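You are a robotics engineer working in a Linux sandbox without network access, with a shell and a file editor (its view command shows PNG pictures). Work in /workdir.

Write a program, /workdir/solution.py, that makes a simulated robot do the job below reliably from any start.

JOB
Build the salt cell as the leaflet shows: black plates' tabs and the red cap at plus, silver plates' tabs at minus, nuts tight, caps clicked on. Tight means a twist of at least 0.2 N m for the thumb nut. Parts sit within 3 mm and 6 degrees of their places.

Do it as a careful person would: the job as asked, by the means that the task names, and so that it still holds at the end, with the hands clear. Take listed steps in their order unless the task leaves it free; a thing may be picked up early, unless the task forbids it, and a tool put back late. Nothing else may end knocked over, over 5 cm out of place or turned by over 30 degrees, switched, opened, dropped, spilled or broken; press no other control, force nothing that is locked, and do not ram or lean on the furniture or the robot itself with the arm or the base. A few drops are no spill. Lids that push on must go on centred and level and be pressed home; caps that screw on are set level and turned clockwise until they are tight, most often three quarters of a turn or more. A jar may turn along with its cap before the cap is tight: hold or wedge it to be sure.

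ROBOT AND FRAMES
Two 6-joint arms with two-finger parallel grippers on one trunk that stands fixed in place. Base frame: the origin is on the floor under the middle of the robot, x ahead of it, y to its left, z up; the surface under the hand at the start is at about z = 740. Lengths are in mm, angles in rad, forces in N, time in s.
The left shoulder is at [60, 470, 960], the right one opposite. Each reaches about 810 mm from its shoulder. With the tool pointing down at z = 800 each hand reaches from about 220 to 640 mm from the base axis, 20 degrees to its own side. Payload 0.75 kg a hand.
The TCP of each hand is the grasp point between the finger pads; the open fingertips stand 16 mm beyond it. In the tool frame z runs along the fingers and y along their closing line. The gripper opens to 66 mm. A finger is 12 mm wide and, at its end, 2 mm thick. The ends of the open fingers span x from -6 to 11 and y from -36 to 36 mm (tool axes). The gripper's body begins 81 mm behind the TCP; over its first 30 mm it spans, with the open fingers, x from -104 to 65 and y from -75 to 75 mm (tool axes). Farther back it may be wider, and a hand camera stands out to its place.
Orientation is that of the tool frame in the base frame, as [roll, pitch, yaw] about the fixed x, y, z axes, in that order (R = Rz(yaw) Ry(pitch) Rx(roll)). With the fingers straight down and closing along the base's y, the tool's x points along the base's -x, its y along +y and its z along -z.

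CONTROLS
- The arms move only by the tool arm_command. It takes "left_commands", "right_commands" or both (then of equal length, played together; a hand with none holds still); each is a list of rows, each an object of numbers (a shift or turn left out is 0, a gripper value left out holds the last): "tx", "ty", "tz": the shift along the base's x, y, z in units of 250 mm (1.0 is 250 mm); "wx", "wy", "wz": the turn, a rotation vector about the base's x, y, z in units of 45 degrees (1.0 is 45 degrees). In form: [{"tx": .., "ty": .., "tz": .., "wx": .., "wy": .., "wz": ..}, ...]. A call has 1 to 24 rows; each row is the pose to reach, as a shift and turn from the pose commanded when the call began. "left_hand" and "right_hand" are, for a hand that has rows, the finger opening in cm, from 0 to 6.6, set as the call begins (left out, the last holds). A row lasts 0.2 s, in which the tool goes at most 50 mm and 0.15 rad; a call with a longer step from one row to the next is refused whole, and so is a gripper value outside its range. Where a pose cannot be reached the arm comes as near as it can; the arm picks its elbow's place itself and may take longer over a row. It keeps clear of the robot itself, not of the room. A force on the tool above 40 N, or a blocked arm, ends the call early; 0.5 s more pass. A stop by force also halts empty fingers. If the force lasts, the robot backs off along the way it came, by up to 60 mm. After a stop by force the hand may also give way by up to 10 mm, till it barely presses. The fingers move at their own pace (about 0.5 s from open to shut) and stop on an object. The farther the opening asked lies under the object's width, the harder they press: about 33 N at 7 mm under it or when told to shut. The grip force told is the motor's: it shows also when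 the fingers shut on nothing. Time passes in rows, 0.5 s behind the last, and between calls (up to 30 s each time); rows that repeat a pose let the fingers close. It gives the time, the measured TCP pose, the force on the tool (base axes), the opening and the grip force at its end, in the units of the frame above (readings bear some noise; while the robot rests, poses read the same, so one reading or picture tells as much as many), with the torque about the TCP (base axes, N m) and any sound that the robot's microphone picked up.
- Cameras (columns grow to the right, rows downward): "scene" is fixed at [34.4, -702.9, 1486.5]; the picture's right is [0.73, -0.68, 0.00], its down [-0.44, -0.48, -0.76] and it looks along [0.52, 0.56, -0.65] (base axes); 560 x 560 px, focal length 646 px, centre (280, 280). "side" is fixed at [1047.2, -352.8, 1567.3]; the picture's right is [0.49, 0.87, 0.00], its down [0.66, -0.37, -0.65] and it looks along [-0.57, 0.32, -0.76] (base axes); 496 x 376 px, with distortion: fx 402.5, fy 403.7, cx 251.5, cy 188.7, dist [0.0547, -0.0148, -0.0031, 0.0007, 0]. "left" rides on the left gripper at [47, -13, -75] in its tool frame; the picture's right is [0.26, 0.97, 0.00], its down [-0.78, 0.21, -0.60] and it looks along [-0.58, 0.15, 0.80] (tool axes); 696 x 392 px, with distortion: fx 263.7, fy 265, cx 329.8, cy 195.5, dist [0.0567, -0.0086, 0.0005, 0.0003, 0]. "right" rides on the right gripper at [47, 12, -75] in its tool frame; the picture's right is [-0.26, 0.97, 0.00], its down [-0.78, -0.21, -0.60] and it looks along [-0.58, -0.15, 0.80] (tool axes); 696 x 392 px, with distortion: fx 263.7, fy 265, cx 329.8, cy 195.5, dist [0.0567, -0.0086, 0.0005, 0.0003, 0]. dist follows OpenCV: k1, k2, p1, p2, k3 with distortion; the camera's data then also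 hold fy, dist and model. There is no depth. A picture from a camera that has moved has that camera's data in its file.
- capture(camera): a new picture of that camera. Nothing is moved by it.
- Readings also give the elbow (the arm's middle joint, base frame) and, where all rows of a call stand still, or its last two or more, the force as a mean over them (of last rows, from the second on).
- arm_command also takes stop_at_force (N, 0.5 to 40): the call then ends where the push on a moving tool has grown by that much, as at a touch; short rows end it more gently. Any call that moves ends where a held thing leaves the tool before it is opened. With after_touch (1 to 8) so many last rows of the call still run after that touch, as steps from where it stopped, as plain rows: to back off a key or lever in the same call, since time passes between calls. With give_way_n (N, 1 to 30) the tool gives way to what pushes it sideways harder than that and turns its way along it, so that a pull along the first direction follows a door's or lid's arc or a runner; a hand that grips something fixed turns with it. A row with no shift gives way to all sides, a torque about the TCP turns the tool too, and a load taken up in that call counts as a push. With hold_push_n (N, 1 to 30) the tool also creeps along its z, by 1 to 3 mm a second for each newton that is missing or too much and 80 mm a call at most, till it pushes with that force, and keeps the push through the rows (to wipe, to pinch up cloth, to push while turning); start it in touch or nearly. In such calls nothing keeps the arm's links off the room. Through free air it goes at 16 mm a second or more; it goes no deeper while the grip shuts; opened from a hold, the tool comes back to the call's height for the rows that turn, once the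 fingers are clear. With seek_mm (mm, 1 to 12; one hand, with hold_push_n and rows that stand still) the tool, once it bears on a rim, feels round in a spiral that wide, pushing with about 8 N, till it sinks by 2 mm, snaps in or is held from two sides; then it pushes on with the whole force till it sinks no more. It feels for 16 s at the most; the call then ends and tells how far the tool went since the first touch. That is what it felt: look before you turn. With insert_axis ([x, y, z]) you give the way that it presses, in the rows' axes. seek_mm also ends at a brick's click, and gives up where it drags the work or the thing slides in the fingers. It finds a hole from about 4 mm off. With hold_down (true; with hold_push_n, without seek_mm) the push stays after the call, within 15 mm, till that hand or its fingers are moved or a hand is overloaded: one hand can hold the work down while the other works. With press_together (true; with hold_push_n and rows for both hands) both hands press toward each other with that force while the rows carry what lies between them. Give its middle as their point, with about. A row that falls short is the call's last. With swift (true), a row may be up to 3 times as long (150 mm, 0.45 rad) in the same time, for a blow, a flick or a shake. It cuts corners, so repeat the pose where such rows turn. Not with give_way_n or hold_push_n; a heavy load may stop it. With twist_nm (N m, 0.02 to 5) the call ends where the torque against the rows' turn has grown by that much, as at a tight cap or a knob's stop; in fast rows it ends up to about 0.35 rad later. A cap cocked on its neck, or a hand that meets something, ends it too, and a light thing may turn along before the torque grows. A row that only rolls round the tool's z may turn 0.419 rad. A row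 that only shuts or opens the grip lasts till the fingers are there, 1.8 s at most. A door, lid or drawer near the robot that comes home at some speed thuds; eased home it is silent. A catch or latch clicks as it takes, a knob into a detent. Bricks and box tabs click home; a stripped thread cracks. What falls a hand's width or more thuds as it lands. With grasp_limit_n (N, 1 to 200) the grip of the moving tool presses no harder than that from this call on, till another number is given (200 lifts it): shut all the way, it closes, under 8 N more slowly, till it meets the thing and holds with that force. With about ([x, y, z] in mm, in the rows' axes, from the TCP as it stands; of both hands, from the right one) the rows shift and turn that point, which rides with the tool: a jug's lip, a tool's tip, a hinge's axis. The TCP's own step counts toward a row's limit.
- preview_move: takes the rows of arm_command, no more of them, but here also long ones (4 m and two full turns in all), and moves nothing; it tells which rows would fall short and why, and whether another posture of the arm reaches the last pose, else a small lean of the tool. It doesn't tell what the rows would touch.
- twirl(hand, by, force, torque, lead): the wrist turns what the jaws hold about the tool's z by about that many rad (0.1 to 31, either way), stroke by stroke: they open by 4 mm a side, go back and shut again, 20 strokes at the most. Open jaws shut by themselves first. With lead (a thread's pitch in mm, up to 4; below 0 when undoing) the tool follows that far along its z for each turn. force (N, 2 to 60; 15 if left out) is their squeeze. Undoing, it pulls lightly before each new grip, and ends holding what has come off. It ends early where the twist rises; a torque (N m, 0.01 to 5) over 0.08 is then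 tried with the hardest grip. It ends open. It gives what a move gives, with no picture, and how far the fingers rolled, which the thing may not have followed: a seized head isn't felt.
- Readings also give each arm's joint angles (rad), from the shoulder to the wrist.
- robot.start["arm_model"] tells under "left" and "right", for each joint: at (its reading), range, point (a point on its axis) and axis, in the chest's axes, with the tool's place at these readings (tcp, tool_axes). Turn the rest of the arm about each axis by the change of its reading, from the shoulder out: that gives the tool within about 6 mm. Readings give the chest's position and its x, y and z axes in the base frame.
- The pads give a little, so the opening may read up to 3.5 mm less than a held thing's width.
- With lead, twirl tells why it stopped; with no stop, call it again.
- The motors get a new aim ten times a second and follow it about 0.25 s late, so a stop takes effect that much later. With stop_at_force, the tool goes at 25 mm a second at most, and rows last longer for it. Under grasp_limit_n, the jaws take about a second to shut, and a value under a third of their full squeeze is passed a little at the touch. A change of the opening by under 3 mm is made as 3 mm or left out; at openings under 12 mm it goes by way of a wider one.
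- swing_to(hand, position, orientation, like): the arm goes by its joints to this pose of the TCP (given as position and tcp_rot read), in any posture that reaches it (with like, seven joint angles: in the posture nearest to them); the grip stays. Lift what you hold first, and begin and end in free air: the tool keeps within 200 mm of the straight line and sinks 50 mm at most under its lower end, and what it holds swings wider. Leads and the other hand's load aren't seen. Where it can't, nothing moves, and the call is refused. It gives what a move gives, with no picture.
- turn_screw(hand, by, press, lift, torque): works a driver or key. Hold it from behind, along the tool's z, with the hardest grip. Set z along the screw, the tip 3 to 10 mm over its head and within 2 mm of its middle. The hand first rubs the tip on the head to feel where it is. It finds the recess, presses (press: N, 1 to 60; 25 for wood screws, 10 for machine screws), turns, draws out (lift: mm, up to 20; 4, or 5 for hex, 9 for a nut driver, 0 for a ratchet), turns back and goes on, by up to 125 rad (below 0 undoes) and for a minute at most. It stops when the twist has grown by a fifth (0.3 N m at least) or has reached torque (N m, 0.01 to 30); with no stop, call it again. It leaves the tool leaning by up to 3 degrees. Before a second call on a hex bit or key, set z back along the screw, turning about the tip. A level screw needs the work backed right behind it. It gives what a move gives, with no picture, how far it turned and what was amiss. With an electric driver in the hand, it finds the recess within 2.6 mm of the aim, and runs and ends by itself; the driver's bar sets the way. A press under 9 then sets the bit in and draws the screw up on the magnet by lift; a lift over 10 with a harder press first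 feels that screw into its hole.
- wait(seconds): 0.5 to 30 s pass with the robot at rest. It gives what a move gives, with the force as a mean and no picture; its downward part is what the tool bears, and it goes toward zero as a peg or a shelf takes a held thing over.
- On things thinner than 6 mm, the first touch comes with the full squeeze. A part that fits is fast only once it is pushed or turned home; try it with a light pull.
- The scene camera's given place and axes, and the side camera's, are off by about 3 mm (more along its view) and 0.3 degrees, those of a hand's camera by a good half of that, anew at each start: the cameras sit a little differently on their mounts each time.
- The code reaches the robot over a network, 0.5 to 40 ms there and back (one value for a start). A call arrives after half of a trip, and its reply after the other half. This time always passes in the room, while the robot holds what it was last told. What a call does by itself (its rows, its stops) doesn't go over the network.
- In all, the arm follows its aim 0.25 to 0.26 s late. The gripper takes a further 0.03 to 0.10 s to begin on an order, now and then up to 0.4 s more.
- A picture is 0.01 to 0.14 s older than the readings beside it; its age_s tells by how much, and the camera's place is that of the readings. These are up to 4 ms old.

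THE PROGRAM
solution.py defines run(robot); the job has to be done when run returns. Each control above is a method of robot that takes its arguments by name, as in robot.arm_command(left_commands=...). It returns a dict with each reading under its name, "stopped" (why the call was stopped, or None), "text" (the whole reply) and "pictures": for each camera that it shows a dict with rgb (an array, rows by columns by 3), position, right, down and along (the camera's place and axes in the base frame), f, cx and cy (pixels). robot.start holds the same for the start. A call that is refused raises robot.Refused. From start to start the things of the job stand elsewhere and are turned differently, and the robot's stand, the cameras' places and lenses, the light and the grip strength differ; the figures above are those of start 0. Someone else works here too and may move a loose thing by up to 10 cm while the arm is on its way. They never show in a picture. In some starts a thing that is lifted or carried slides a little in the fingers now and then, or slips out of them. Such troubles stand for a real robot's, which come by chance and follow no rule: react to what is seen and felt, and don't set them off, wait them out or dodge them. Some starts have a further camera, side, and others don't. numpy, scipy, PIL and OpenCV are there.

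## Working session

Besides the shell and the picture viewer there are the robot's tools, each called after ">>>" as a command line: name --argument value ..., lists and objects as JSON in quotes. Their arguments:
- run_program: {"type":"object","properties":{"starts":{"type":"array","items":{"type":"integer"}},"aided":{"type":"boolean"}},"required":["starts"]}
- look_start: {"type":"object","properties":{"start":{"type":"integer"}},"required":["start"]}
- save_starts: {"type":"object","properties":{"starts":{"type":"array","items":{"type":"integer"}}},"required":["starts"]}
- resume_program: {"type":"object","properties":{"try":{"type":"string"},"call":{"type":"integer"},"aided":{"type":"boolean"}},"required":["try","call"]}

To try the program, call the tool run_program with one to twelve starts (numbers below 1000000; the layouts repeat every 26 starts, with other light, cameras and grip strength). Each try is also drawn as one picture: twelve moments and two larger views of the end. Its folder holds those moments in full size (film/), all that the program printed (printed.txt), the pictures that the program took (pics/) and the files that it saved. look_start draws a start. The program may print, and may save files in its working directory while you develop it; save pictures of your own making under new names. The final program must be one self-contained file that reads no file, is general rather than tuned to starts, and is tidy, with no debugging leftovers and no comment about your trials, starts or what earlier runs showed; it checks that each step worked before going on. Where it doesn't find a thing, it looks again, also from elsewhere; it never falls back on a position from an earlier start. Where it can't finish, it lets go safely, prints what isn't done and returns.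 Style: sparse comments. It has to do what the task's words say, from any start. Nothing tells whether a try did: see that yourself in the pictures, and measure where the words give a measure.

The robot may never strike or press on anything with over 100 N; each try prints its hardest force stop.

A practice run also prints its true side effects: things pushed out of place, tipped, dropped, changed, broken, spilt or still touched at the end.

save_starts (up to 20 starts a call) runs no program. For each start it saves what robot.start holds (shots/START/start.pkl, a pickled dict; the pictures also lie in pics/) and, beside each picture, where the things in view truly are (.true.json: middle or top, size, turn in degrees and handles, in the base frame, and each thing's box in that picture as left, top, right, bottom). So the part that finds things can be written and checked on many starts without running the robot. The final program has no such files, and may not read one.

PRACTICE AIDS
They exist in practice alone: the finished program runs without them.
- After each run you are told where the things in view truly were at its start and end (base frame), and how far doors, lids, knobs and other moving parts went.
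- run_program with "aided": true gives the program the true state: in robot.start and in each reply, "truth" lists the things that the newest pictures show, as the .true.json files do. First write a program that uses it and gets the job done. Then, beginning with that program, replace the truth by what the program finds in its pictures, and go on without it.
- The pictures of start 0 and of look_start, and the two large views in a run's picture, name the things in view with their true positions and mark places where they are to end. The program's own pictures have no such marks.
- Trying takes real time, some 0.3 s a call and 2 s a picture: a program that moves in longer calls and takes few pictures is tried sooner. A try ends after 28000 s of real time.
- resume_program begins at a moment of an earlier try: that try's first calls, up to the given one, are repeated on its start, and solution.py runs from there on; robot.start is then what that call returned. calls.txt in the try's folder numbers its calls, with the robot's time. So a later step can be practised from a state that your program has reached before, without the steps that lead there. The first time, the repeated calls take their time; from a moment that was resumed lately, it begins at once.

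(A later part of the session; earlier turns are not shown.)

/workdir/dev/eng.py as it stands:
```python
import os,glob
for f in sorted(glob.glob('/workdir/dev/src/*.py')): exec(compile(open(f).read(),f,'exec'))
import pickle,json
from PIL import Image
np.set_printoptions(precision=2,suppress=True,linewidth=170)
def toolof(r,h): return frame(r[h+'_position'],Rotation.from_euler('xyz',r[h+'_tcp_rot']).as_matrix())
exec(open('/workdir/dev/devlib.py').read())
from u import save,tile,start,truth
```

```bash
cd /workdir/runs; ls 037_start0 | grep -v '^d[0-9]' ; cat 037_start0/log.txt | grep -v ' det ' | cut -c1-170 | head -230
```

```text
cal.pkl
calls.txt
film
film.png
log.txt
pics
printed.txt
solution.py
tr370.pkl
tr659.pkl
tr673.pkl
  28   76 p12 survey [552.11 -97.12 740.12] []
  28   76 p12 drag [ 12.94 -48.3    0.  ] 18.304672477507715 [ 0.52  1.18  0.84  1.21  0.43 -0.31] [3.06 3.07 4.05]
  35   95 p14 dragged [ 13.08 -46.11   0.  ] 0.9801723951523666
  35   95 p14 PICK right ring [ 666. -100.  740.] -> [430.  60. 740.] cost 12.3 tilt 41 under
  40  105 p15 held 15.8 [ 0.2  -0.    1.22  0.    0.13  0.  ]
  46  114 p17 PICK right bar [ 603. -441.  754.] -> [390. 140. 740.] cost 12.5 tilt 22 under
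  51  125 p18 held 27.4 [-0.76 -0.   -1.27  0.    0.07  0.  ]
  57  135 p20 PICK left black plate [603. 130. 754.] -> [391. 141. 748.] cost 1.3 tilt 22 under
  65  155 p21 held 49.3 [-2.87 -0.   -0.6   0.    0.25  0.  ]
  71  164 p23 PICK right black plate [392. 140. 748.] -> [ 552. -101.  768.] cost 1.5 tilt 35 top
  78  179 p24 held 49.0 [-2.12  0.    0.8  -0.    0.46  0.  ]
  84  186 p27 poke 0 [ 1.25 -0.07 -6.73  1.15 -0.1  -4.38] [ 1.    0.29 -6.61  0.9   0.26 -4.44] [0. 0.] 0.94
  85  188 p27 low [ 1.16  0.26 33.41]
  88  191 p28 confirm black plate 123 0.92 [ 0.59  0.24 27.79]
  88  191 p28 PICK right ring [ 362. -393.  740.] -> [552. -61. 770.] cost 0.8 tilt 35 top
  94  207 p29 held 16.6 [-0.5  -0.    3.33 -0.   -0.06  0.  ]
 100  215 p32 poke 0 [3.22 2.14 0.18] [ 1.95  1.46 -0.03] [0. 0.] 0.72
 103  218 p33 poke 1 [ 0.65  0.22 -4.19] [ 0.79 -0.3  -4.49] [-0.78 -0.58] 0.77
 104  220 p33 low [ 2.15 40.23 34.82]
 107  223 p34 confirm ring 43 1.0 [-0.59 39.11 30.16]
 107  223 p34 PICK right ring [ 364. -324.  740.] -> [ 553. -140.  770.] cost 0.5 tilt 35 top
 112  232 p35 held 15.8 [-1.97  0.    2.17 -0.   -0.15 -0.  ]
 118  238 p38 poke 0 [2.79 2.86 0.3 ] [2.83 2.89 0.24] [0. 0.] 0.85
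 121  242 p39 poke 1 [-0.66 -0.07 -8.1 ] [-0.86  0.53 -7.49] [-1.13 -1.15] 0.81
 122  244 p39 low [ -0.39 -40.19  31.48]
 125  247 p40 confirm ring 40 1.0 [ -0.43 -40.53  30.16]
 125  247 p40 PICK right silver plate [ 580. -282.  754.] -> [ 553. -100.  778.] cost 6.2 tilt 20 top
 130  257 p41 held 49.0 [-2.16  0.    1.65 -0.   -0.33  0.  ]
 137  269 p44 poke 0 [ 1.15  0.33 -0.3   1.92  0.26  3.01] [ 0.56  0.04 -0.04  1.38 -0.    2.4 ] [0. 0.] 0.97
 140  273 p45 poke 1 [0.4  3.34 0.54 0.31 3.24 4.45] [0.18 3.6  0.69 0.19 3.57 2.91] [-0.39 -0.01] 0.94
 143  277 p46 poke 2 [ 2.28 -1.2   0.33  2.57 -1.28  3.91] [ 2.15 -1.17  0.7   2.47 -1.19  2.64] [-0.46 -1.21] 0.98
 146  280 p47 poke 3 [-0.23  0.13 -7.21 -0.26  0.07 -4.09] [-0.07  0.3  -7.39 -0.25  0.26 -4.96] [-1.39 -0.74] 0.98
 147  282 p47 low [-0.06  0.59 42.5 ]
 150  285 p48 confirm silver plate 98 1.0 [ 0.31  0.54 38.19]
 150  285 p48 PICK right ring [ 470. -301.  740.] -> [553. -60. 780.] cost 0.7 tilt 35 top
 157  305 p49 held 16.2 [-3.41  0.    1.64  0.   -0.26 -0.  ]
 163  311 p52 poke 0 [2.53 3.61 0.11] [2.48 3.43 0.73] [0. 0.] 0.59
 166  315 p53 poke 1 [ 0.9   0.96 -1.16] [ 0.15  0.39 -1.24] [-0.99 -1.2 ] 0.56
 169  319 p54 poke 2 [-1.65 -2.73 -9.2 ] [-0.53 -1.36 -8.35] [-1.05 -1.35] 0.55
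 170  321 p54 low [-0.92 39.93 40.93]
 173  324 p55 confirm ring 40 1.0 [-0.65 39.9  39.93]
 173  324 p55 PICK right ring [325. -67. 740.] -> [ 552. -141.  780.] cost 0.4 tilt 35 top
 178  333 p56 held 16.6 [-0.53  0.    2.71 -0.   -0.4   0.  ]
 184  340 p59 poke 0 [ 0.8  -0.55 -8.13] [ 0.61 -0.21 -7.59] [0. 0.] 0.74
 185  342 p59 low [  1.27 -40.82  40.38]
 188  344 p60 confirm ring 38 1.0 [ -0.01 -40.38  39.95]
 188  344 p60 PICK left black plate [627. 206. 754.] -> [391. 141. 748.] cost 1.4 tilt 22 under
 195  362 p61 held 49.3 [-3.37 -0.   -1.88  0.   -0.33  0.  ]
 201  372 p63 PICK right black plate [391. 140. 748.] -> [ 553. -101.  788.] cost 1.6 tilt 35 top
 208  389 p64 held 49.0 [-2.53 -0.    2.25  0.   -0.57  0.  ]
 214  396 p67 poke 0 [ 0.22 -0.26 -7.47  0.47 -0.3  -4.82] [-0.13 -0.41 -7.54  0.24 -0.46 -4.78] [0. 0.] 0.94
 215  398 p67 low [-0.56 -0.64 49.94]
 218  400 p68 confirm black plate 122 0.93 [-0.44 -0.76 47.86]
 218  400 p68 PICK right ring [430.  61. 740.] -> [553. -61. 790.] cost 0.3 tilt 35 top
 223  409 p69 held 16.6 [-1.54  0.    0.86  0.   -0.31 -0.  ]
 229  414 p72 poke 0 [ 1.47  0.09 -1.  ] [ 1.15 -0.27 -0.67] [0. 0.] 0.87
 232  418 p73 poke 1 [-0.91 -1.49 -9.46] [-0.42 -1.48 -9.28] [-0.46  0.11] 0.87
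 233  420 p73 low [-0.24 40.09 52.76]
 236  423 p74 confirm ring 45 0.99 [-0.2  39.56 50.23]
 236  423 p74 PICK left ring [464. 146. 740.] -> [270. 120. 740.] cost 0.2 tilt 35 top
 242  437 p75 held 16.6 [-1.83  0.    0.72 -0.   -0.12 -0.  ]
 248  445 p77 PICK right ring [269. 121. 740.] -> [ 552. -141.  790.] cost 0.1 tilt 35 top
 254  458 p78 held 16.6 [-1.41 -0.   -1.24  0.   -0.01  0.  ]
 260  465 p81 poke 0 [ 0.75 -0.85 -6.98] [ 0.57 -0.64 -6.68] [0. 0.] 0.84
 261  466 p81 low [  0.12 -39.21  51.73]
 264  469 p82 confirm ring 39 1.0 [  0.06 -39.68  50.3 ]
 264  469 p82 PICK left bar [392. 141. 740.] -> [ 330. -120.  740.] cost 1.2 tilt 22 under
 270  482 p83 held 27.0 [ 0.99  0.    0.07 -0.    0.24 -0.  ]
 276  492 p85 PICK right silver plate [ 591. -361.  754.] -> [ 330. -120.  748.] cost 2.2 tilt 12 under
 282  506 p86 held 49.3 [ 1.16  0.    0.66 -0.    0.16 -0.  ]
 288  514 p88 PICK right silver plate [ 332. -121.  748.] -> [ 553. -100.  798.] cost 1.1 tilt 39 top
 294  526 p89 held 49.0 [-1.46  0.    1.16 -0.   -0.23  0.  ]
 301  537 p92 poke 0 [-0.93 -0.87 -8.01 -0.67 -0.92 -5.29] [-0.82 -0.07 -7.66 -0.46 -0.08 -6.57] [0. 0.] 0.95
 302  539 p92 low [-1.48 -0.61 60.81]
 305  542 p93 confirm silver plate 119 0.97 [-0.78 -1.09 57.97]
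 305  542 p93 PICK left ring [443. 303. 740.] -> [350. 100. 740.] cost 0.1 tilt 35 top
 311  553 p94 held 16.9 [ 0.19  0.    1.06 -0.   -0.03 -0.  ]
 317  560 p96 PICK right ring [351. 102. 740.] -> [552. -61. 800.] cost 0.3 tilt 35 top
 323  574 p97 held 15.8 [-1.74 -0.    0.05  0.   -0.4  -0.  ]
 329  580 p100 poke 0 [ -1.36  -0.66 -10.85] [ -0.25  -1.29 -11.77] [0. 0.] 0.5
 330  581 p100 low [ 0.37 40.07 62.51]
 333  584 p101 confirm ring 43 0.66 [-0.31 39.87 59.92]
 333  584 p101 PICK left ring [564. 432. 740.] -> [390.  80. 740.] cost 0.0 tilt 35 top
 339  595 p102 held 15.8 [-1.18  0.    0.51 -0.   -0.11 -0.  ]
 345  604 p104 PICK right ring [393.  79. 740.] -> [ 551. -141.  800.] cost 0.3 tilt 39 top
 351  616 p105 held 16.2 [ 0.26  0.    0.76 -0.    0.03  0.  ]
 357  622 p108 poke 0 [ 1.2   0.33 -2.11] [ 1.27 -0.05 -2.37] [0. 0.] 0.6
 360  626 p109 poke 1 [ 0.27  0.29 -7.04] [ 0.1   0.72 -7.2 ] [-0.51  0.02] 0.7
 361  628 p109 low [  0.22 -39.78  63.09]
 364  630 p110 confirm ring 43 0.71 [ -0.26 -40.77  59.9 ]
 364  630 p110 PICK left black plate [651. 283. 754.] -> [ 330. -119.  748.] cost 0.7 tilt 22 under
 370  644 p111 TROUBLE the black plate slipped out of the fingers
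 372  646 p112 PICK left black plate [648. 283. 754.] -> [ 330. -119.  748.] cost 0.6 tilt 22 under
 377  655 p113 held 49.3 [-1.51 -0.   -0.03  0.   -0.11 -0.  ]
 383  666 p115 PICK right black plate [ 332. -119.  748.] -> [ 552. -100.  809.] cost 1.1 tilt 39 top
 390  686 p116 held 49.3 [ 1.83  0.   -1.65 -0.   -0.07 -0.  ]
 397  699 p119 poke 0 [ 2.42  3.94 -0.48  2.65  3.83  3.68] [ 1.77  3.81 -0.17  2.55  3.78  2.16] [0. 0.] 0.92
 400  703 p120 poke 1 [ -0.74  -1.83 -12.35  -1.07  -1.89  -9.27] [ -0.39  -0.68 -12.31  -0.68  -0.75  -9.12] [-0.86 -1.2 ] 0.9
 401  704 p120 low [-0.32  0.28 67.41]
 404  707 p121 confirm black plate 99 0.91 [-0.27  0.32 67.37]
 404  707 p121 PICK right bar [ 331. -119.  740.] -> [ 552. -101.  810.] cost 0.4 tilt 39 top
 409  715 p122 held 27.0 [ 0.78 -0.    0.43  0.   -0.14 -0.  ]
 415  721 p125 poke 0 [ 1.03  0.19 -9.13  1.16  0.14 -6.32] [ 0.72  0.35 -9.37  0.95  0.29 -6.26] [0. 0.] 0.95
 416  723 p125 low [ 0.65  0.37 71.3 ]
 419  726 p126 confirm bar 98 0.98 [ 0.43 -0.54 69.93]
 419  726 p126 PICK right nut [ 447. -197.  740.] -> [552. -61. 818.] cost 0.7 tilt 42 top
 424  733 p127 held 23.0 [ 0.    0.    0.37  0.   -0.03 -0.  ]
 430  739 p130 poke 0 [ 1.34  1.48 -0.53] [ 0.46  0.86 -0.66] [0. 0.] 0.96
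 433  743 p131 poke 1 [ 1.42  0.96 -0.91] [ 0.92  0.14 -1.1 ] [-0.18 -0.34] 0.95
 436  746 p132 poke 2 [-0.89 -0.03 -7.17] [-0.04 -0.31 -7.49] [-0.55 -0.4 ] 0.97
 439  750 p133 confirm nut 62 1.0 [ 0.13 39.62 83.41]
 444  767 p134 stroke 0 [-0.13] 24.5 83.2 0.94 121.0
 447  776 p135 stroke 1 [-0.1] 24.5 82.8 0.97 17.0
 449  786 p135 stroke 2 [-0.25] 23.0 82.5 0.97 17.0
 451  795 p135 stroke 3 [-0.08] 24.5 82.2 0.97 17.0
 454  805 p136 stroke 4 [-0.12] 24.5 81.9 0.99 62.0
 456  814 p136 stroke 5 [-0.18] 23.0 81.6 0.99 62.0
 458  823 p136 stroke 6 [-0.05] 24.5 81.3 0.99 62.0
 461  832 p137 stroke 7 [-0.16] 24.5 81.2 0.97 107.0
 463  842 p137 stroke 8 [-0.19] 23.0 80.9 0.97 107.0
 465  851 p137 stroke 9 [-0.14] 24.5 80.6 0.97 107.0
 468  861 p138 stroke 10 [-0.12] 24.5 80.2 0.98 152.0
 470  870 p138 stroke 11 [-0.22] 23.0 79.9 0.98 152.0
 472  880 p138 stroke 12 [-0.16] 24.5 79.6 0.98 152.0
 475  889 p139 stroke 13 [-0.08] 24.5 79.4 1.0 -164.0
 477  898 p139 stroke 14 [-0.24] 23.0 79.1 1.0 -164.0
 484  911 p139 stroke 15 [ 0.09  0.02 -0.02 -0.05  0.01  0.02] 24.5 78.8 1.0 -164.0
 492  925 p140 stroke 16 [ 0.02  0.01 -0.04  0.02 -0.02  0.01] 24.5 78.5 0.98 -118.0
 499  938 p140 stroke 17 [-0.01 -0.03 -0.12 -0.01  0.   -0.04] 23.0 78.2 0.98 -118.0
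 506  951 p140 stroke 18 [-0.07  0.09 -0.11 -0.08  0.11 -0.01] 24.5 77.9 0.98 -118.0
 514  965 p141 stroke 19 [ 0.02 -0.08  0.08 -0.02 -0.02  0.2 ] 24.5 77.7 0.96 -73.0
 521  978 p141 stroke 20 [ 0.08 -0.05  0.07  0.11  0.12  0.24] 23.0 77.5 0.96 -73.0
 528  991 p141 stroke 21 [0.24 0.23 0.35 0.31 0.44 0.5 ] 23.4 77.5 0.96 -73.0
 536 1004 p142 stroke 22 [0.41 0.42 0.36 0.09 0.25 0.7 ] 23.8 77.6 0.96 -8.0
 539 1007 p143 PICK right nut [ 427. -117.  740.] -> [ 551. -141.  818.] cost 0.2 tilt 35 top
 545 1019 p144 held 23.4 [-1.14 -0.    2.25  0.   -0.19  0.  ]
 551 1025 p147 poke 0 [ 1.14 -0.33 -6.06] [ 0.74 -0.07 -6.06] [0. 0.] 0.99
 554 1028 p148 confirm nut 68 1.0 [  0.47 -40.28  83.34]
 560 1048 p149 stroke 0 [0.08] 24.5 83.3 0.98 -56.0
 565 1061 p150 stroke 1 [0.18] 23.0 83.0 0.99 156.0
 569 1074 p150 stroke 2 [0.02] 23.0 82.6 0.99 156.0
 573 1087 p150 stroke 3 [0.02] 24.5 82.2 0.99 156.0
 578 1100 p151 stroke 4 [-0.05] 24.8 81.8 1.0 84.0
 582 1113 p151 stroke 5 [0.08] 23.0 81.4 1.0 84.0
 586 1126 p151 stroke 6 [-0.06] 23.0 81.0 1.0 84.0
 591 1139 p152 stroke 7 [0.01] 24.5 80.6 1.0 3.0
 595 1151 p152 stroke 8 [-0.01] 24.8 80.2 1.0 3.0
 599 1164 p152 stroke 9 [0.01] 23.0 79.8 1.0 3.0
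 604 1177 p153 stroke 10 [-0.12] 23.0 79.1 0.96 -83.0
 612 1194 p153 stroke 11 [-0.14 -0.08 -0.2  -0.1  -0.1  -0.04] 24.5 78.7 0.96 -83.0
 620 1210 p153 stroke 12 [-0.12 -0.05 -0.22 -0.13  0.04  0.04] 24.8 78.3 0.96 -83.0
 629 1226 p154 stroke 13 [-0.15 -0.05 -0.14 -0.14 -0.07 -0.04] 23.0 77.9 0.98 -155.0
 637 1243 p154 stroke 14 [-0.12  0.06 -0.17 -0.13  0.    0.13] 23.0 77.5 0.98 -155.0
 645 1259 p154 stroke 15 [0.11 0.22 0.09 0.2  0.37 0.52] 23.4 77.5 0.98 -155.0
 654 1276 p155 stroke 16 [ 0.41 -0.06  0.34  0.05  0.51  0.25] 24.8 77.3 0.95 145.0
 657 1279 p156 PICK right red cap [430.  -5. 748.] -> [400. -43. 748.] cost 1.0 tilt 22 under
 659 1285 p157 mouth 0.7258235
 659 1285 p157 TROUBLE the red cap lies the other way round
 659 1285 p157 PICK right red cap [419. -21. 747.] -> [417. -87. 748.] cost 0.8 tilt 22 under
 664 1293 p158 held 14.0 [ 1.74 -0.   -0.3  -0.    0.    0.  ]
 670 1301 p160 PICK left red cap [415. -83. 748.] -> [574.  21. 798.] cost 3.0 tilt 30 under
 673 1310 p161 mouth 0.48610473
 673 1310 p161 TROUBLE the red cap lies the other way round
 673 1310 p161 PICK right red cap [401. -68. 748.] -> [400. -43. 748.] cost 1.2 tilt 30 under
 676 1319 p162 mouth 0.8317619
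 679 1324 p162 held 14.4 [ 1.32  0.    1.98 -0.    0.19 -0.  ]
 685 1334 p164 PICK left red cap [403. -40. 748.] -> [574.  20. 797.] cost 2.6 tilt 30 under
 688 1344 p165 mouth 0.8180268
 691 1349 p165 held 14.4 [ 2.06  0.   -0.37 -0.    0.41 -0.  ]
 698 1360 p168 poke 0 [ 1.26 -2.06 -0.49] [0.61 0.23 1.07] [0. 0.] 1.0
 701 1364 p169 poke 1 [ 1.24  0.87 -5.08] [ 0.58  1.14 -5.81] [-0.25 -0.09] 1.0
 704 1368 p170 confirm red cap 24 0.83 [ 20.98 120.69  59.14]
 709 1374 p171 press 5 [-16.    9.7  10.4] 
 710 1375 p171 press 9 [-17.6   8.9  16. ] 
 711 1376 p171 press 13 [ 2.8  1.1 15.1] snap
 715 1381 p172 snapped [ 20.87 120.75  58.62] 0.8417617309680279
 715 1381 p172 PICK right black cap [304.  40. 748.] -> [531.  20. 798.] cost 2.6 tilt 22 under
 719 1394 p173 mouth 0.88052547
 722 1399 p173 held 14.4 [ 2.44  0.    1.87 -0.    0.42 -0.  ]
 729 1409 p176 poke 0 [ 1.13  0.22 -2.23] [ 1.17 -0.04 -2.3 ] [0. 0.] 0.92
 732 1413 p177 poke 1 [ 0.85 -0.77 -5.57] [ 0.83 -0.29 -5.7 ] [-0.47  0.02] 0.97
 735 1416 p178 confirm black cap 25 0.96 [-21.05 120.82  59.14]
 740 1423 p179 press 5 [-12.1 -13.6  13.4] 
 741 1424 p179 press 9 [-7.9 -7.5 15.8] 
 742 1425 p179 press 13 [-3.7 -1.  16.3] snap
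 746 1429 p180 snapped [-21.12 120.8   58.43] 0.9363218704372791
```

```bash
cd /workdir/runs; cat 037_start0/printed.txt | cut -c1-220 | head -40; echo; grep -v ' det ' 037_start1/log.txt | cut -c1-170 | sed -n '1,200p' | awk '$1>=190'; echo; grep -v ' det ' 037_start2/log.txt | cut -c1-170 | awk '$1>=135'| head -40
```

```text
  STOP 58 stopped in row 3 (right hand): the force on the tool passed its limit at 40 N (the readings are from after the stop); the commanded pose is now the measured one
  STOP 370 stopped in row 5 (left hand): the held thing left the tool; the commanded pose is now the measured one
370 TROUBLE the black plate slipped out of the fingers
659 TROUBLE the red cap lies the other way round
673 TROUBLE the red cap lies the other way round
   711 heard snap
   742 heard snap
real 3005 cpu 86 pics 180

 190  366 p57 PICK right black plate [270. 100. 748.] -> [600. -55. 789.] cost 9.5 tilt 42 top
 197  384 p58 held 49.1 [-0.06  0.11 -0.78 -0.01  0.23  0.01]
 203  391 p61 poke 0 [ 0.38  0.25 -8.92  0.66  0.2  -6.03] [ 0.47  0.62 -8.29  0.68  0.58 -5.71] [0. 0.] 0.99
 204  393 p61 low [ 0.14 -0.42 48.84]
 207  397 p62 confirm black plate 93 0.95 [-0.11 -0.23 47.95]
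 207  397 p62 PICK right ring [ 459. -128.  740.] -> [600. -16. 790.] cost 4.8 tilt 42 top
 211  410 p63 TROUBLE the ring is not where it was
 213  414 p64 PICK right ring [382. -71. 740.] -> [600. -16. 791.] cost 4.8 tilt 42 top
 218  423 p65 held 16.8 [-0.55 -0.   -0.57  0.    0.2   0.  ]
 224  429 p68 poke 0 [ 1.29  1.66 -1.75] [ 0.27  0.9  -1.97] [0. 0.] 0.81
 227  433 p69 poke 1 [ 0.51 -0.58 -9.22] [ 0.66 -0.93 -9.25] [-0.11 -0.36] 0.76
 228  435 p69 low [-0.11 39.76 50.18]
 231  438 p70 confirm ring 37 1.0 [-0.5  39.15 50.02]
 231  438 p70 PICK right ring [468.  39. 740.] -> [600. -95. 791.] cost 0.9 tilt 35 top
 236  445 p71 held 16.8 [-1.21  0.   -0.64 -0.   -0.15 -0.  ]
 242  451 p74 poke 0 [ 0.74  0.08 -9.01] [ 0.79 -0.44 -8.85] [0. 0.] 0.78
 243  453 p74 low [ -0.03 -40.02  49.53]
 246  456 p75 confirm ring 44 1.0 [ -0.5  -40.96  50.01]
 246  456 p75 PICK right silver plate [ 619. -226.  754.] -> [270.  99. 748.] cost 1.3 tilt 22 under
 252  470 p76 held 49.5 [-1.36  0.   -3.03 -0.    0.12  0.  ]
 258  480 p78 PICK right silver plate [271. 101. 748.] -> [600. -55. 799.] cost 8.9 tilt 42 top
 264  495 p79 held 49.1 [ 0.55  0.11  0.35 -0.01  0.17  0.01]
 270  502 p82 poke 0 [-0.22  0.68 -8.76 -0.21  0.63 -6.11] [-0.37  1.46 -8.5  -0.4   1.43 -6.26] [0. 0.] 1.0
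 271  503 p82 low [ 0.8   1.17 57.91]
 274  506 p83 confirm silver plate 98 1.0 [ 0.73  0.48 57.79]
 274  506 p83 PICK left ring [489. 202. 740.] -> [601. -15. 801.] cost 6.8 tilt 42 top
 281  522 p84 held 16.8 [-0.42 -0.    0.37  0.    0.02 -0.  ]
 287  528 p87 poke 0 [ 1.01 -0.48 -7.65] [ 0.95 -0.33 -7.66] [0. 0.] 0.85
 288  530 p87 low [ 0.28 39.86 61.5 ]
 291  532 p88 confirm ring 38 0.98 [-0.02 39.77 59.93]
 291  532 p88 PICK left ring [358. 199. 740.] -> [450.  20. 740.] cost 0.3 tilt 36 under
 297  544 p89 held 17.2 [0.11 0.   0.86 0.   0.13 0.  ]
 303  552 p91 PICK right ring [452.  21. 740.] -> [600. -95. 801.] cost 0.5 tilt 39 top
 309  564 p92 held 16.4 [-0.64 -0.   -0.14  0.   -0.37  0.  ]
 315  570 p95 poke 0 [ 1.03  0.7  -3.79] [ 0.84  1.07 -4.09] [0. 0.] 0.63
 316  572 p95 low [  2.96 -34.01  79.42]
 318  574 p96 low [  4.75 -33.8   79.49]
 320  575 p97 low [  4.73 -33.41  78.01]
 324  578 p99 confirm ring 37 0.2 [  0.62 -39.17  60.07]
 327  588 p100 confirm ring 41 0.19 [  0.71 -39.13  60.14]
 329  591 p101 confirm ring 41 0.23 [  0.7  -39.06  60.17]
 331  596 p102 confirm ring 42 0.16 [  0.69 -39.    60.14]
 331  596 p102 TROUBLE the ring is not in its place
 413  738 p139 TROUBLE no ring is to be found
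 472  856 p164 TROUBLE no ring is to be found
 527  938 p189 TROUBLE no ring is to be found
 584 1046 p214 TROUBLE no ring is to be found
 644 1173 p239 TROUBLE no ring is to be found
 697 1263 p264 TROUBLE no ring is to be found
 753 1362 p289 TROUBLE no ring is to be found

 139  275 p45 poke 0 [-0.36  3.41  0.32 -0.6   3.32  3.97] [-0.52  3.21  0.2  -0.61  3.18  2.56] [0. 0.] 0.97
 142  279 p46 poke 1 [-0.71  0.47 -9.35 -0.63  0.42 -6.48] [-0.21  0.93 -8.94 -0.12  0.92 -7.32] [ 0.23 -1.2 ] 0.97
 143  281 p46 low [-0.74  0.79 38.7 ]
 146  284 p47 confirm silver plate 130 0.99 [ 0.06  0.86 38.26]
 146  284 p47 PICK right ring [ 452. -279.  740.] -> [549. -62. 780.] cost 0.7 tilt 39 top
 150  297 p48 TROUBLE the ring is not where it was
 152  301 p49 PICK right ring [ 396. -198.  740.] -> [549. -62. 780.] cost 0.6 tilt 39 top
 157  310 p50 held 16.5 [-0.22  0.    0.5  -0.   -0.21 -0.  ]
 163  316 p53 poke 0 [ 1.96  1.09 -4.05] [ 1.58  0.96 -4.04] [0. 0.] 0.7
 164  318 p53 low [10.31 41.92 76.16]
 166  320 p54 low [ 6.38 37.13 46.87]
 169  323 p55 confirm ring 35 0.07 [-0.06 40.13 39.72]
 172  331 p56 confirm ring 44 0.11 [-0.03 40.17 39.74]
 174  334 p57 confirm ring 43 0.12 [-0.02 40.07 39.69]
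 176  339 p58 confirm ring 44 0.08 [-0.01 40.06 39.66]
 176  339 p58 TROUBLE the ring is not in its place
 178  343 p59 PICK right ring [426. -67. 740.] -> [547. -62. 780.] cost 0.6 tilt 35 top
 183  351 p60 held 15.7 [-0.49  0.   -0.93  0.   -0.17 -0.  ]
 189  357 p63 poke 0 [1.26 0.77 1.08] [ 1.02 -0.07  5.73] [0. 0.] 0.55
 192  361 p64 poke 1 [2.42 1.59 5.55] [1.18 1.62 1.94] [-0.41  0.03] 0.64
 195  364 p65 poke 2 [-0.95 -0.18 -9.67] [ -0.19   0.85 -11.27] [-0.88 -0.62] 0.41
 196  366 p65 low [-0.03 40.54 41.37]
 199  369 p66 confirm ring 41 0.69 [ 0.58 39.78 39.96]
 199  369 p66 PICK right ring [341. 129. 740.] -> [ 548. -141.  781.] cost 1.1 tilt 35 top
 204  377 p67 held 15.9 [-1.4  -0.   -0.62  0.   -0.39 -0.  ]
 210  384 p70 poke 0 [ -0.9    0.37 -11.87] [ -0.    -0.78 -11.33] [0. 0.] 0.32
 211  386 p70 low [  0.79 -40.68  42.6 ]
 214  389 p71 confirm ring 34 0.7 [ -0.03 -39.69  40.01]
 214  389 p71 PICK left black plate [552. 249. 754.] -> [271.  98. 748.] cost 2.6 tilt 12 top
 221  407 p72 held 49.3 [ 1.21  0.    0.27 -0.   -0.12  0.  ]
 227  416 p74 PICK right black plate [272. 100. 748.] -> [ 548. -101.  789.] cost 0.1 tilt 35 top
 233  428 p75 held 49.3 [ 1.32 -0.   -0.2   0.    0.04 -0.  ]
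 239  435 p78 poke 0 [ -1.03  -0.04 -10.79  -0.81  -0.09  -8.03] [ -0.75   0.36 -10.59  -0.67   0.33  -8.25] [0. 0.] 1.0
 240  437 p78 low [-0.69  0.89 49.44]
 243  440 p79 confirm black plate 102 0.93 [-0.17  0.93 47.67]
 243  440 p79 PICK right ring [308. 172. 740.] -> [548. -61. 790.] cost 3.7 tilt 39 top
 248  449 p80 held 16.5 [-1.85  0.   -1.01 -0.   -0.46  0.  ]
 254  456 p83 poke 0 [ -0.86   0.61 -10.92] [ -0.75   0.76 -11.04] [0. 0.] 0.79
 255  458 p83 low [-0.98 39.91 48.54]
 258  460 p84 confirm ring 38 1.0 [-0.34 39.28 50.09]
```

View /workdir/runs/037_start0/film.png

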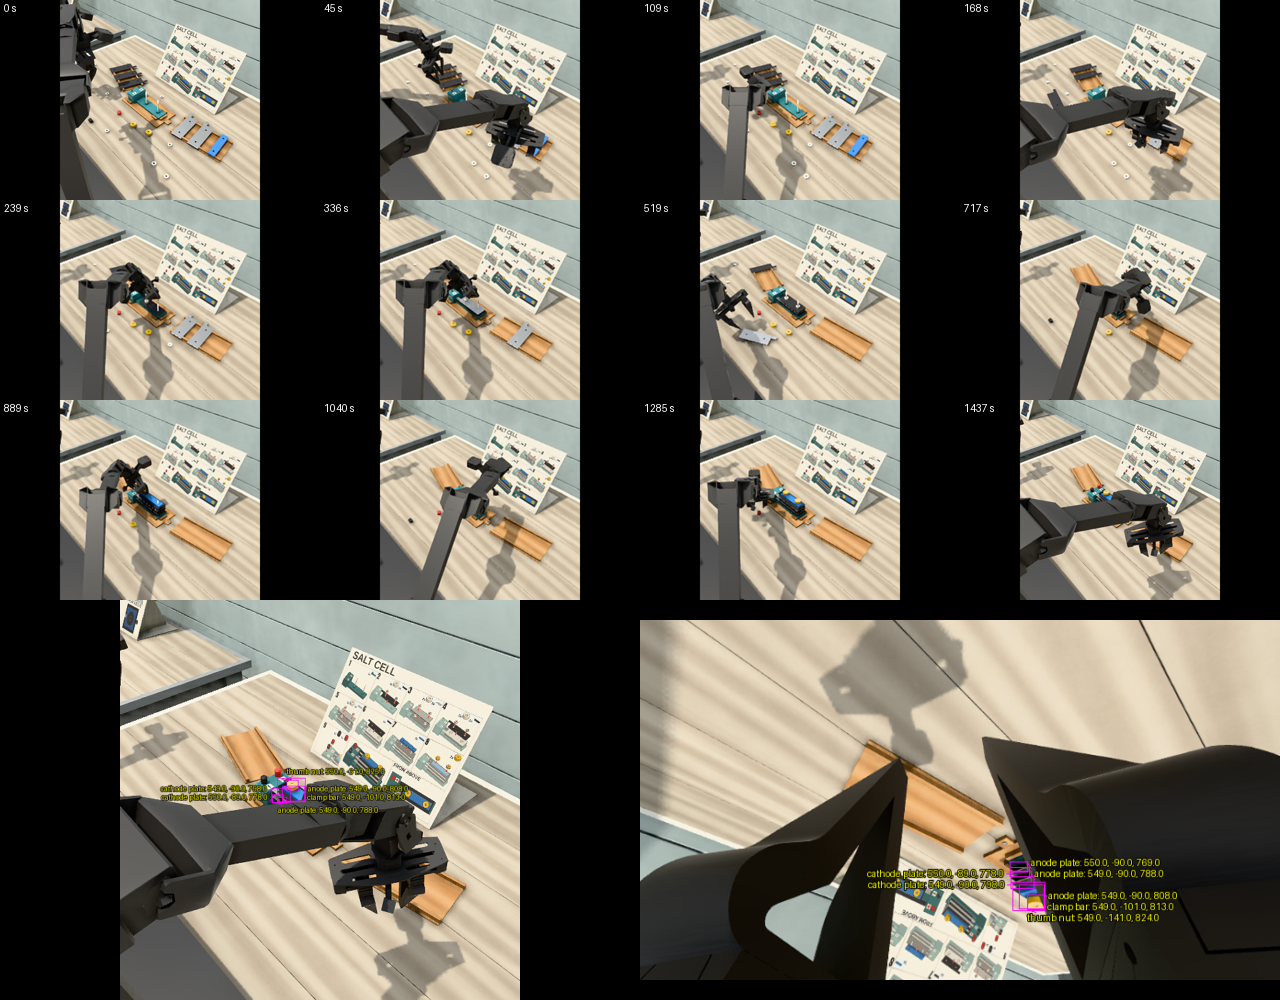

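```bash
cd /workdir/dev; cat tl.py; python - <<'E'
import cv2,numpy as np
ims=[]
for f in ['037_start1/d093_v.jpg','037_start1/d094_v.jpg','037_start1/d095_v.jpg','037_start1/d096_v.jpg','037_start2/d051_v.jpg','037_start2/d052_v.jpg','037_start2/d053_v.jpg','037_start2/d054_v.jpg']:
    im=cv2.imread('../runs/'+f);print(im.shape);ims.append(cv2.resize(im[130:330,230:430],None,fx=2,fy=2,interpolation=cv2.INTER_CUBIC))
cv2.imwrite('../v/a.png',np.vstack([np.hstack(ims[:4]),np.hstack(ims[4:])]))
E
ls ../runs/037_start1/pics | head -5; ls ../runs/037_start1/pics | wc -l
```

```text
import sys,glob,cv2,numpy as np
from u import save,tile
# usage: tl.py glob ncols scale [x0 y0 x1 y1 as fractions]
F=sum([sorted(glob.glob(g)) for g in sys.argv[1].split(',')],[]);n=int(sys.argv[2]);s=float(sys.argv[3]);b=[float(x) for x in sys.argv[4:8]] or [0,0,1,1]
ims=[]
for f in F:
    im=cv2.imread(f)[...,::-1];h,w=im.shape[:2];im=im[int(b[1]*h):int(b[3]*h),int(b[0]*w):int(b[2]*w)]
    im=cv2.resize(im,None,fx=s,fy=s,interpolation=cv2.INTER_CUBIC if s>1 else cv2.INTER_AREA).copy();cv2.putText(im,f.split('/')[-1][1:-4],(3,im.shape[0]-5),0,.5,(255,80,0),2);ims.append(im)
print(len(ims));save('a',tile(ims,n))
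(392, 696, 3)
(392, 696, 3)
(392, 696, 3)
(392, 696, 3)
(392, 696, 3)
(392, 696, 3)
(392, 696, 3)
(392, 696, 3)
000_left.json
000_left.png
000_right.json
000_right.png
000_scene.json
586
```

View /workdir/v/a.png

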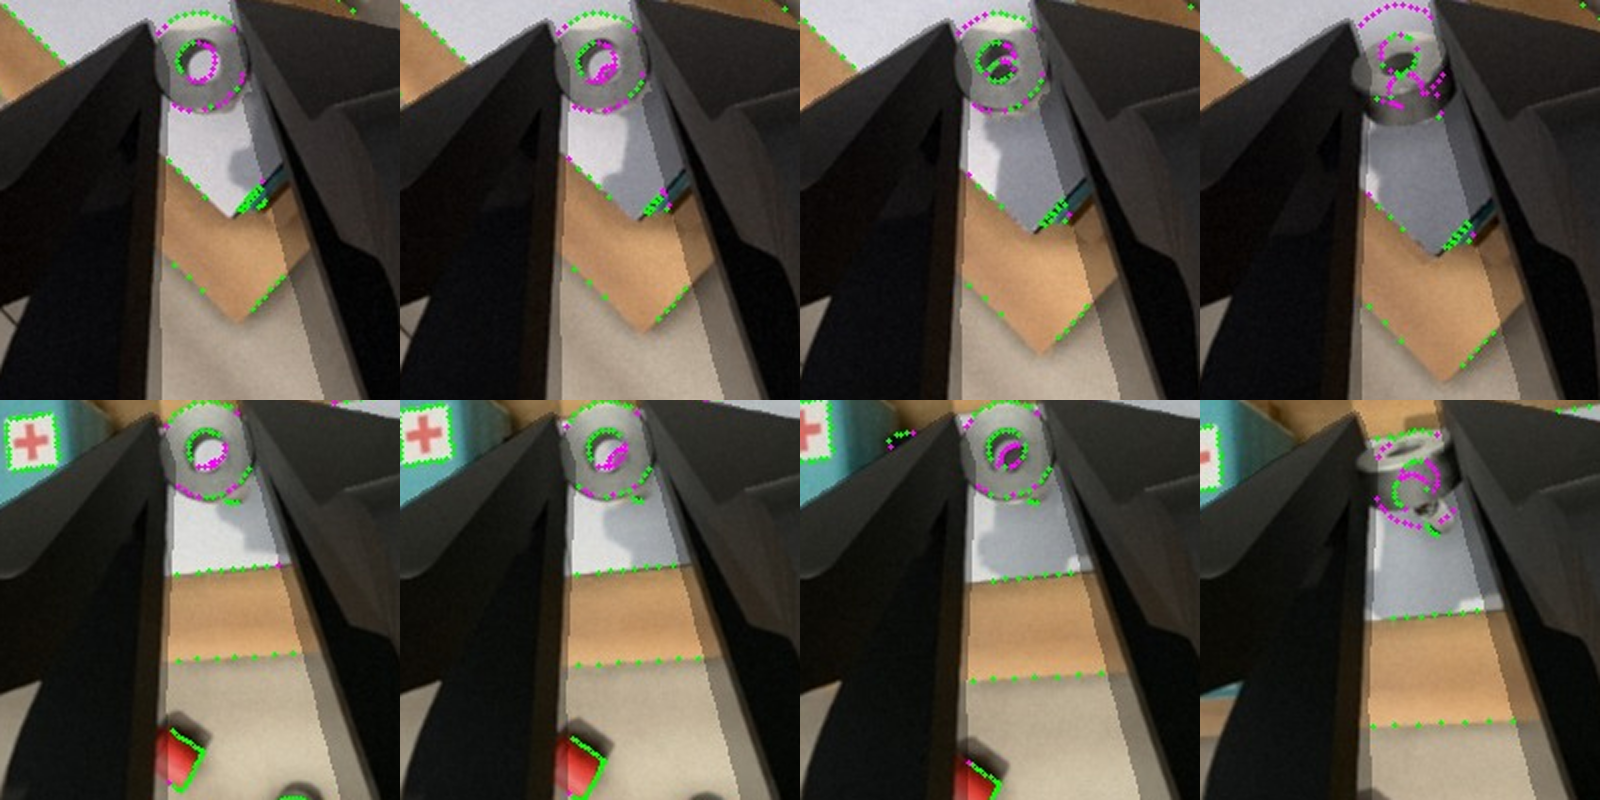

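```bash
cd /workdir/runs; cat 037_start7/log.txt | cut -c1-170 | awk '$1>=95 && $1<=215'; cat 037_start7/printed.txt | cut -c1-200; grep -h "left the tool" */printed.txt */calls.txt 2>/dev/null | cut -c1-150 | sort | uniq -c | sort -rn | head -20
```

```text
  97  203 p32 held 16.8 [-0.5  -0.    0.22  0.   -0.01 -0.  ]
 103  209 p35 poke 0 [ 0.75  0.72 -8.61] [ 0.62  0.5  -8.41] [0. 0.] 0.75
 104  211 p35 low [  0.4  -39.98  32.05]
 107  214 p36 confirm ring 39 1.0 [  0.37 -40.39  30.17]
 107  214 p36 PICK right silver plate [ 688. -351.  754.] -> [290. 140. 748.] cost 2.0 tilt 30 under
 113  226 p37 held 49.3 [-0.22 -0.   -1.05  0.    0.09 -0.  ]
 119  237 p39 PICK right silver plate [292. 144. 748.] -> [ 553. -196.  778.] cost 0.7 tilt 28 top
 126  250 p40 TROUBLE the silver plate was missed
 128  252 p41 det silver plate 0.64 0.81 [305. 146. 740.]
 130  254 p42 det silver plate 0.42 0.77 [305. 146. 740.]
 132  256 p43 det silver plate 0.67 0.80 [306. 146. 740.]
 134  258 p44 det silver plate 0.65 0.80 [306. 146. 740.]
 136  260 p45 det silver plate 0.26 0.74 [305. 146. 740.]
 142  276 p47 det silver plate 0.67 0.88 [299. 143. 740.]
 142  276 p47 PICK right silver plate [ 704. -430.  754.] -> [ 553. -196.  779.] cost 4.8 tilt 28 top
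 148  286 p48 held 49.3 [-1.32  0.   -0.87 -0.    0.01  0.  ]
 154  294 p51 poke 0 [ 0.59  0.3  -8.97  0.62  0.25 -6.3 ] [ 0.29  0.42 -8.57  0.26  0.38 -6.21] [0. 0.] 1.0
 155  296 p51 low [-0.2  -0.9  38.87]
 158  299 p52 confirm silver plate 97 0.99 [-0.15 -1.1  38.33]
 158  299 p52 PICK right ring [ 441. -185.  740.] -> [ 553. -155.  781.] cost 0.2 tilt 35 top
 160  302 p53 TROUBLE the ring is not where it was
 162  306 p54 det ring 0.72 1.00 [ 465. -118.  740.]
 162  306 p54 PICK right ring [ 585. -504.  740.] -> [ 553. -155.  781.] cost 0.2 tilt 35 top
 167  314 p55 held 16.8 [-1.24  0.    0.01 -0.   -0.01 -0.  ]
 173  320 p58 poke 0 [ 0.3  -0.2  -7.58] [ 0.4  -0.39 -6.9 ] [0. 0.] 0.53
 174  322 p58 low [-0.54 39.78 41.57]
 177  325 p59 confirm ring 34 0.95 [-0.52 40.27 39.98]
 177  325 p59 PICK right ring [ 465. -118.  740.] -> [ 554. -236.  781.] cost 0.3 tilt 35 top
 184  343 p60 held 16.8 [-0.76  0.   -0.63 -0.   -0.01 -0.  ]
 190  349 p63 poke 0 [ 0.02 -0.52 -8.86] [ 0.36 -1.34 -8.61] [0. 0.] 0.68
 191  351 p63 low [  0.09 -40.69  41.18]
 194  354 p64 confirm ring 42 0.99 [ -0.9  -39.59  39.84]
126 TROUBLE the silver plate was missed
160 TROUBLE the ring is not where it was
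255 TROUBLE no bar is to be found
313 TROUBLE no bar is to be found
371 TROUBLE no bar is to be found
426 TROUBLE no bar is to be found
483 TROUBLE no bar is to be found
543 TROUBLE no bar is to be found
599 TROUBLE no bar is to be found
656 TROUBLE no bar is to be found
Stopped, since no bar is to be found. Not done: black plate, ring, ring, silver plate, ring, ring, black plate, bar, nut, nut, red cap, black cap
real 1254 cpu 154 pics 264
      1   STOP 7 stopped in row 4 (right hand): the held thing left the tool; the commanded pose is now the measured one
      1   STOP 370 stopped in row 5 (left hand): the held thing left the tool; the commanded pose is now the measured one
      1   STOP 29 stopped in row 4 (right hand): the held thing left the tool; the commanded pose is now the measured one
      1   STOP 13 stopped in row 3 (left hand): the held thing left the tool; the commanded pose is now the measured one
```

```bash
cd /workdir/dev; python tl.py '../runs/037_start7/d03[89]_v.jpg,../runs/037_start7/d04[01]_v.jpg' 2 1.1; sed -n '118,130p' ../runs/037_start7/calls.txt | cut -c1-260; ls ../runs/037_start7/film
```

```text
4
118 236.7 s arm_command
119 236.7 s capture
120 242.2 s arm_command
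121 243.3 s arm_command
122 243.4 s capture
123 245.4 s arm_command
124 247.1 s arm_command
125 248.7 s arm_command
126 250.0 s arm_command
127 251.8 s arm_command
128 251.8 s capture
129 253.8 s arm_command
130 253.8 s capture
00_0s.png
01_51s.png
02_93s.png
03_150s.png
04_209s.png
05_294s.png
06_457s.png
07_630s.png
08_823s.png
09_970s.png
10_1145s.png
11_1299s.png
```

View /workdir/v/a.png

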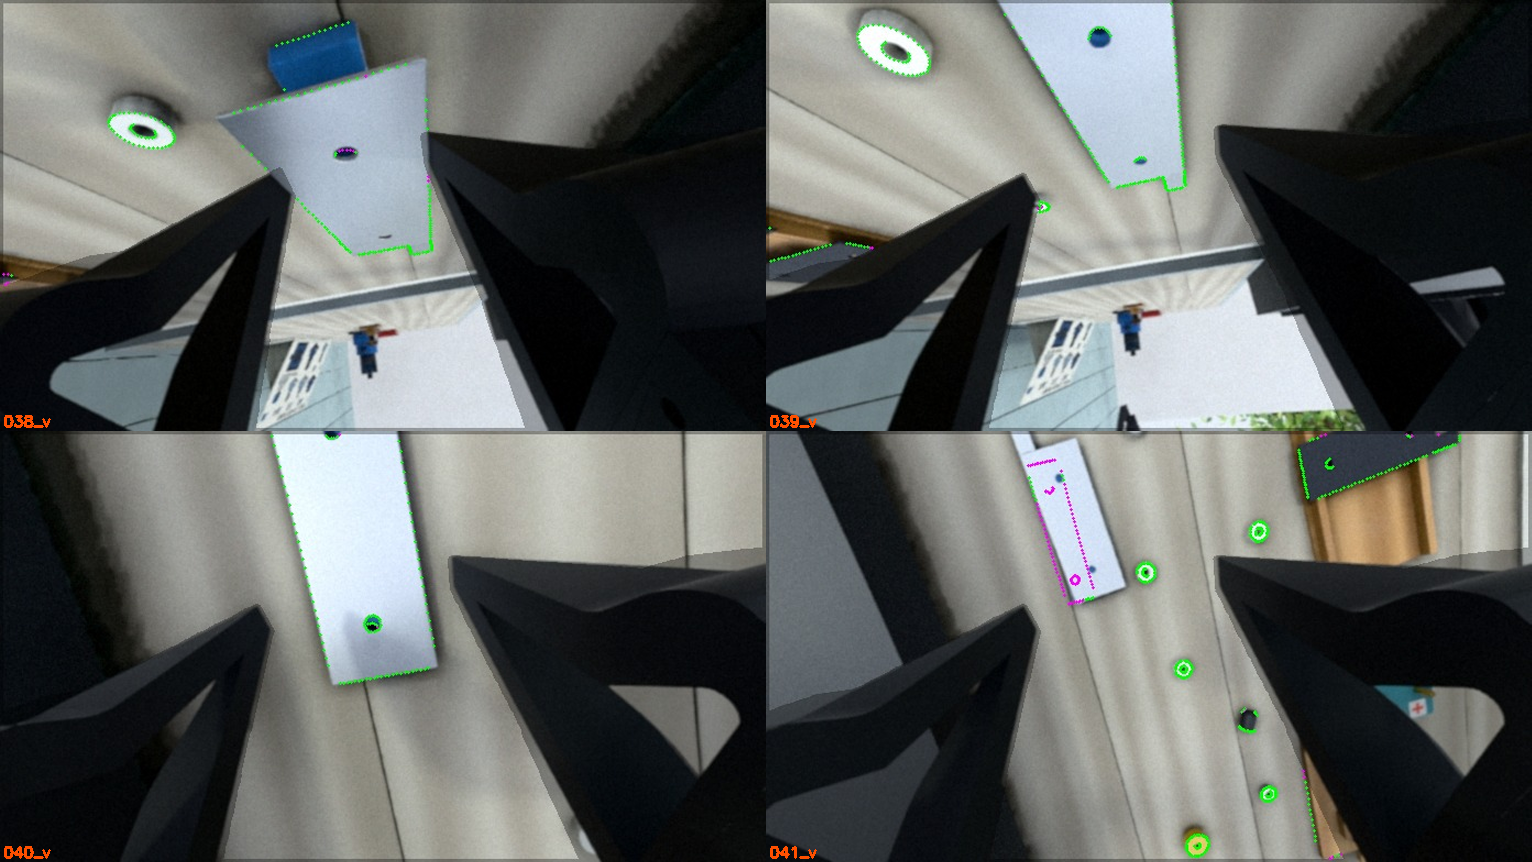

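```bash
cd /workdir/dev; cat off.py; cat devlib.py | head -60; ls ../runs/037_start1/pics | sed -n '190,204p'; cat ../runs/037_start1/pics/100_right.json 2>/dev/null | head -c 900
```

```text
from eng import *
import eng,sys,time
exec(open('/workdir/dev/devrun.py').read())
class RB: start={}
def load(path): return resume(path,RB())

import pickle, time
np.set_printoptions(precision=2,suppress=True,linewidth=170)
KIND={'anode plate':'black plate','cathode plate':'silver plate','clamp bar':'bar','spacer ring':'ring','thumb nut':'nut'}
def tpose(t):
    y=t['yaw']*DEG;c=np.array(t['centre'],float);c[2]=t['foot_top_z'][0]
    if 'plate' in t['name']:
        R=rot_z(y+np.pi/2);return frame(c-R[:,1]*10.9,R)
    return frame(c,rot_z(y-np.pi/2))
def draw(v,bodies,s=1.5,box=None):
    im=cv2.resize((v.rgb*np.where(v.free>0,1,.7)[...,None]).astype(np.uint8),None,fx=s,fy=s,interpolation=cv2.INTER_CUBIC)
    pts,px,n,g,m,o=v.model_edges(bodies)
    if len(px):
        off,w=v.picture_edges(px,n,m,np.full(len(px),3.));ok=(w*np.exp(-.5*off**2)).max(1)>.2
        for p,k in zip(px,ok): cv2.circle(im,tuple(np.round((p+.5)*s-.5).astype(int)),1,(0,255,0) if k else (255,0,255),-1)
    if box is not None: im=im[int(box[1]*s):int(box[3]*s),int(box[0]*s):int(box[2]*s)]
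    return im
def bodies_of(w): return [(t.solids,t.pose) for t in w.things]
def tw(t): return np.r_[t[:3],t[3:]/DEG]
def LOG(*a): print('   ',*a)
DETS=[]
def DETECT(kind,score,share,pose,odd=0): DETS.append((kind,score,share,pose,odd))
def SCAN(*a): pass
def SNAP(*a): pass
344_left.png
347_right.json
347_right.png
352_right.json
352_right.png
354_right.json
354_right.png
356_right.json
356_right.png
358_right.json
358_right.png
361_right.json
361_right.png
363_right.json
363_right.png
```

```bash
cd /workdir/dev; cat eng.py; ls ../runs/037_start1/pics | grep png | sed -n '90,104p' | tr '\n' ' '; cat ../runs/037_start1/pics/315_right.json | head -c 1200
```

```text
import os,glob
for f in sorted(glob.glob('/workdir/dev/src/*.py')): exec(compile(open(f).read(),f,'exec'))
import pickle,json
from PIL import Image
np.set_printoptions(precision=2,suppress=True,linewidth=170)
def toolof(r,h): return frame(r[h+'_position'],Rotation.from_euler('xyz',r[h+'_tcp_rot']).as_matrix())
exec(open('/workdir/dev/devlib.py').read())
from u import save,tile,start,truth
325_left.png 327_left.png 331_left.png 334_left.png 340_left.png 344_left.png 347_right.png 352_right.png 354_right.png 356_right.png 358_right.png 361_right.png 363_right.png 366_right.png 369_right.png cat: ../runs/037_start1/pics/315_right.json: No such file or directory
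```

```bash
cd /workdir/runs; ls 037_start1/pics | grep png | sed -n '1,92p' | tr '\n' ' '; echo; cat 037_start1/pics/325_left.json
```

```text
000_left.png 000_right.png 000_scene.png 000_side.png 005_right.png 008_right.png 010_right.png 013_right.png 016_right.png 020_left.png 023_left.png 026_left.png 030_right.png 033_right.png 037_left.png 041_right.png 048_right.png 052_right.png 061_left.png 067_left.png 071_left.png 075_right.png 081_right.png 083_right.png 086_right.png 090_right.png 095_right.png 101_right.png 103_right.png 105_right.png 110_right.png 114_right.png 119_right.png 121_right.png 124_right.png 127_right.png 131_right.png 135_right.png 140_right.png 144_right.png 147_right.png 152_right.png 157_right.png 160_right.png 166_right.png 168_right.png 170_right.png 174_right.png 179_right.png 184_right.png 187_right.png 189_right.png 193_right.png 195_right.png 201_right.png 203_right.png 205_right.png 209_right.png 214_left.png 219_left.png 223_left.png 228_right.png 233_right.png 235_right.png 238_right.png 242_right.png 246_right.png 249_right.png 251_right.png 256_right.png 258_right.png 260_right.png 263_right.png 268_right.png 270_right.png 275_right.png 277_right.png 279_right.png 283_right.png 287_right.png 292_right.png 296_right.png 300_right.png 305_right.png 307_right.png 309_right.png 313_right.png 318_left.png 323_left.png 325_left.png 327_left.png 331_left.png 
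{"position": [575.4, 2.0, 946.5], "right": [-0.3458, -0.9255, 0.1545], "down": [-0.936, 0.3286, -0.1261], "along": [0.066, -0.1882, -0.9799], "f": 263.7, "cx": 329.8, "cy": 195.5, "fy": 265.0, "dist": [0.0567, -0.0086, 0.0005, 0.0003, 0], "model": "radial", "age_s": 0.031}
```

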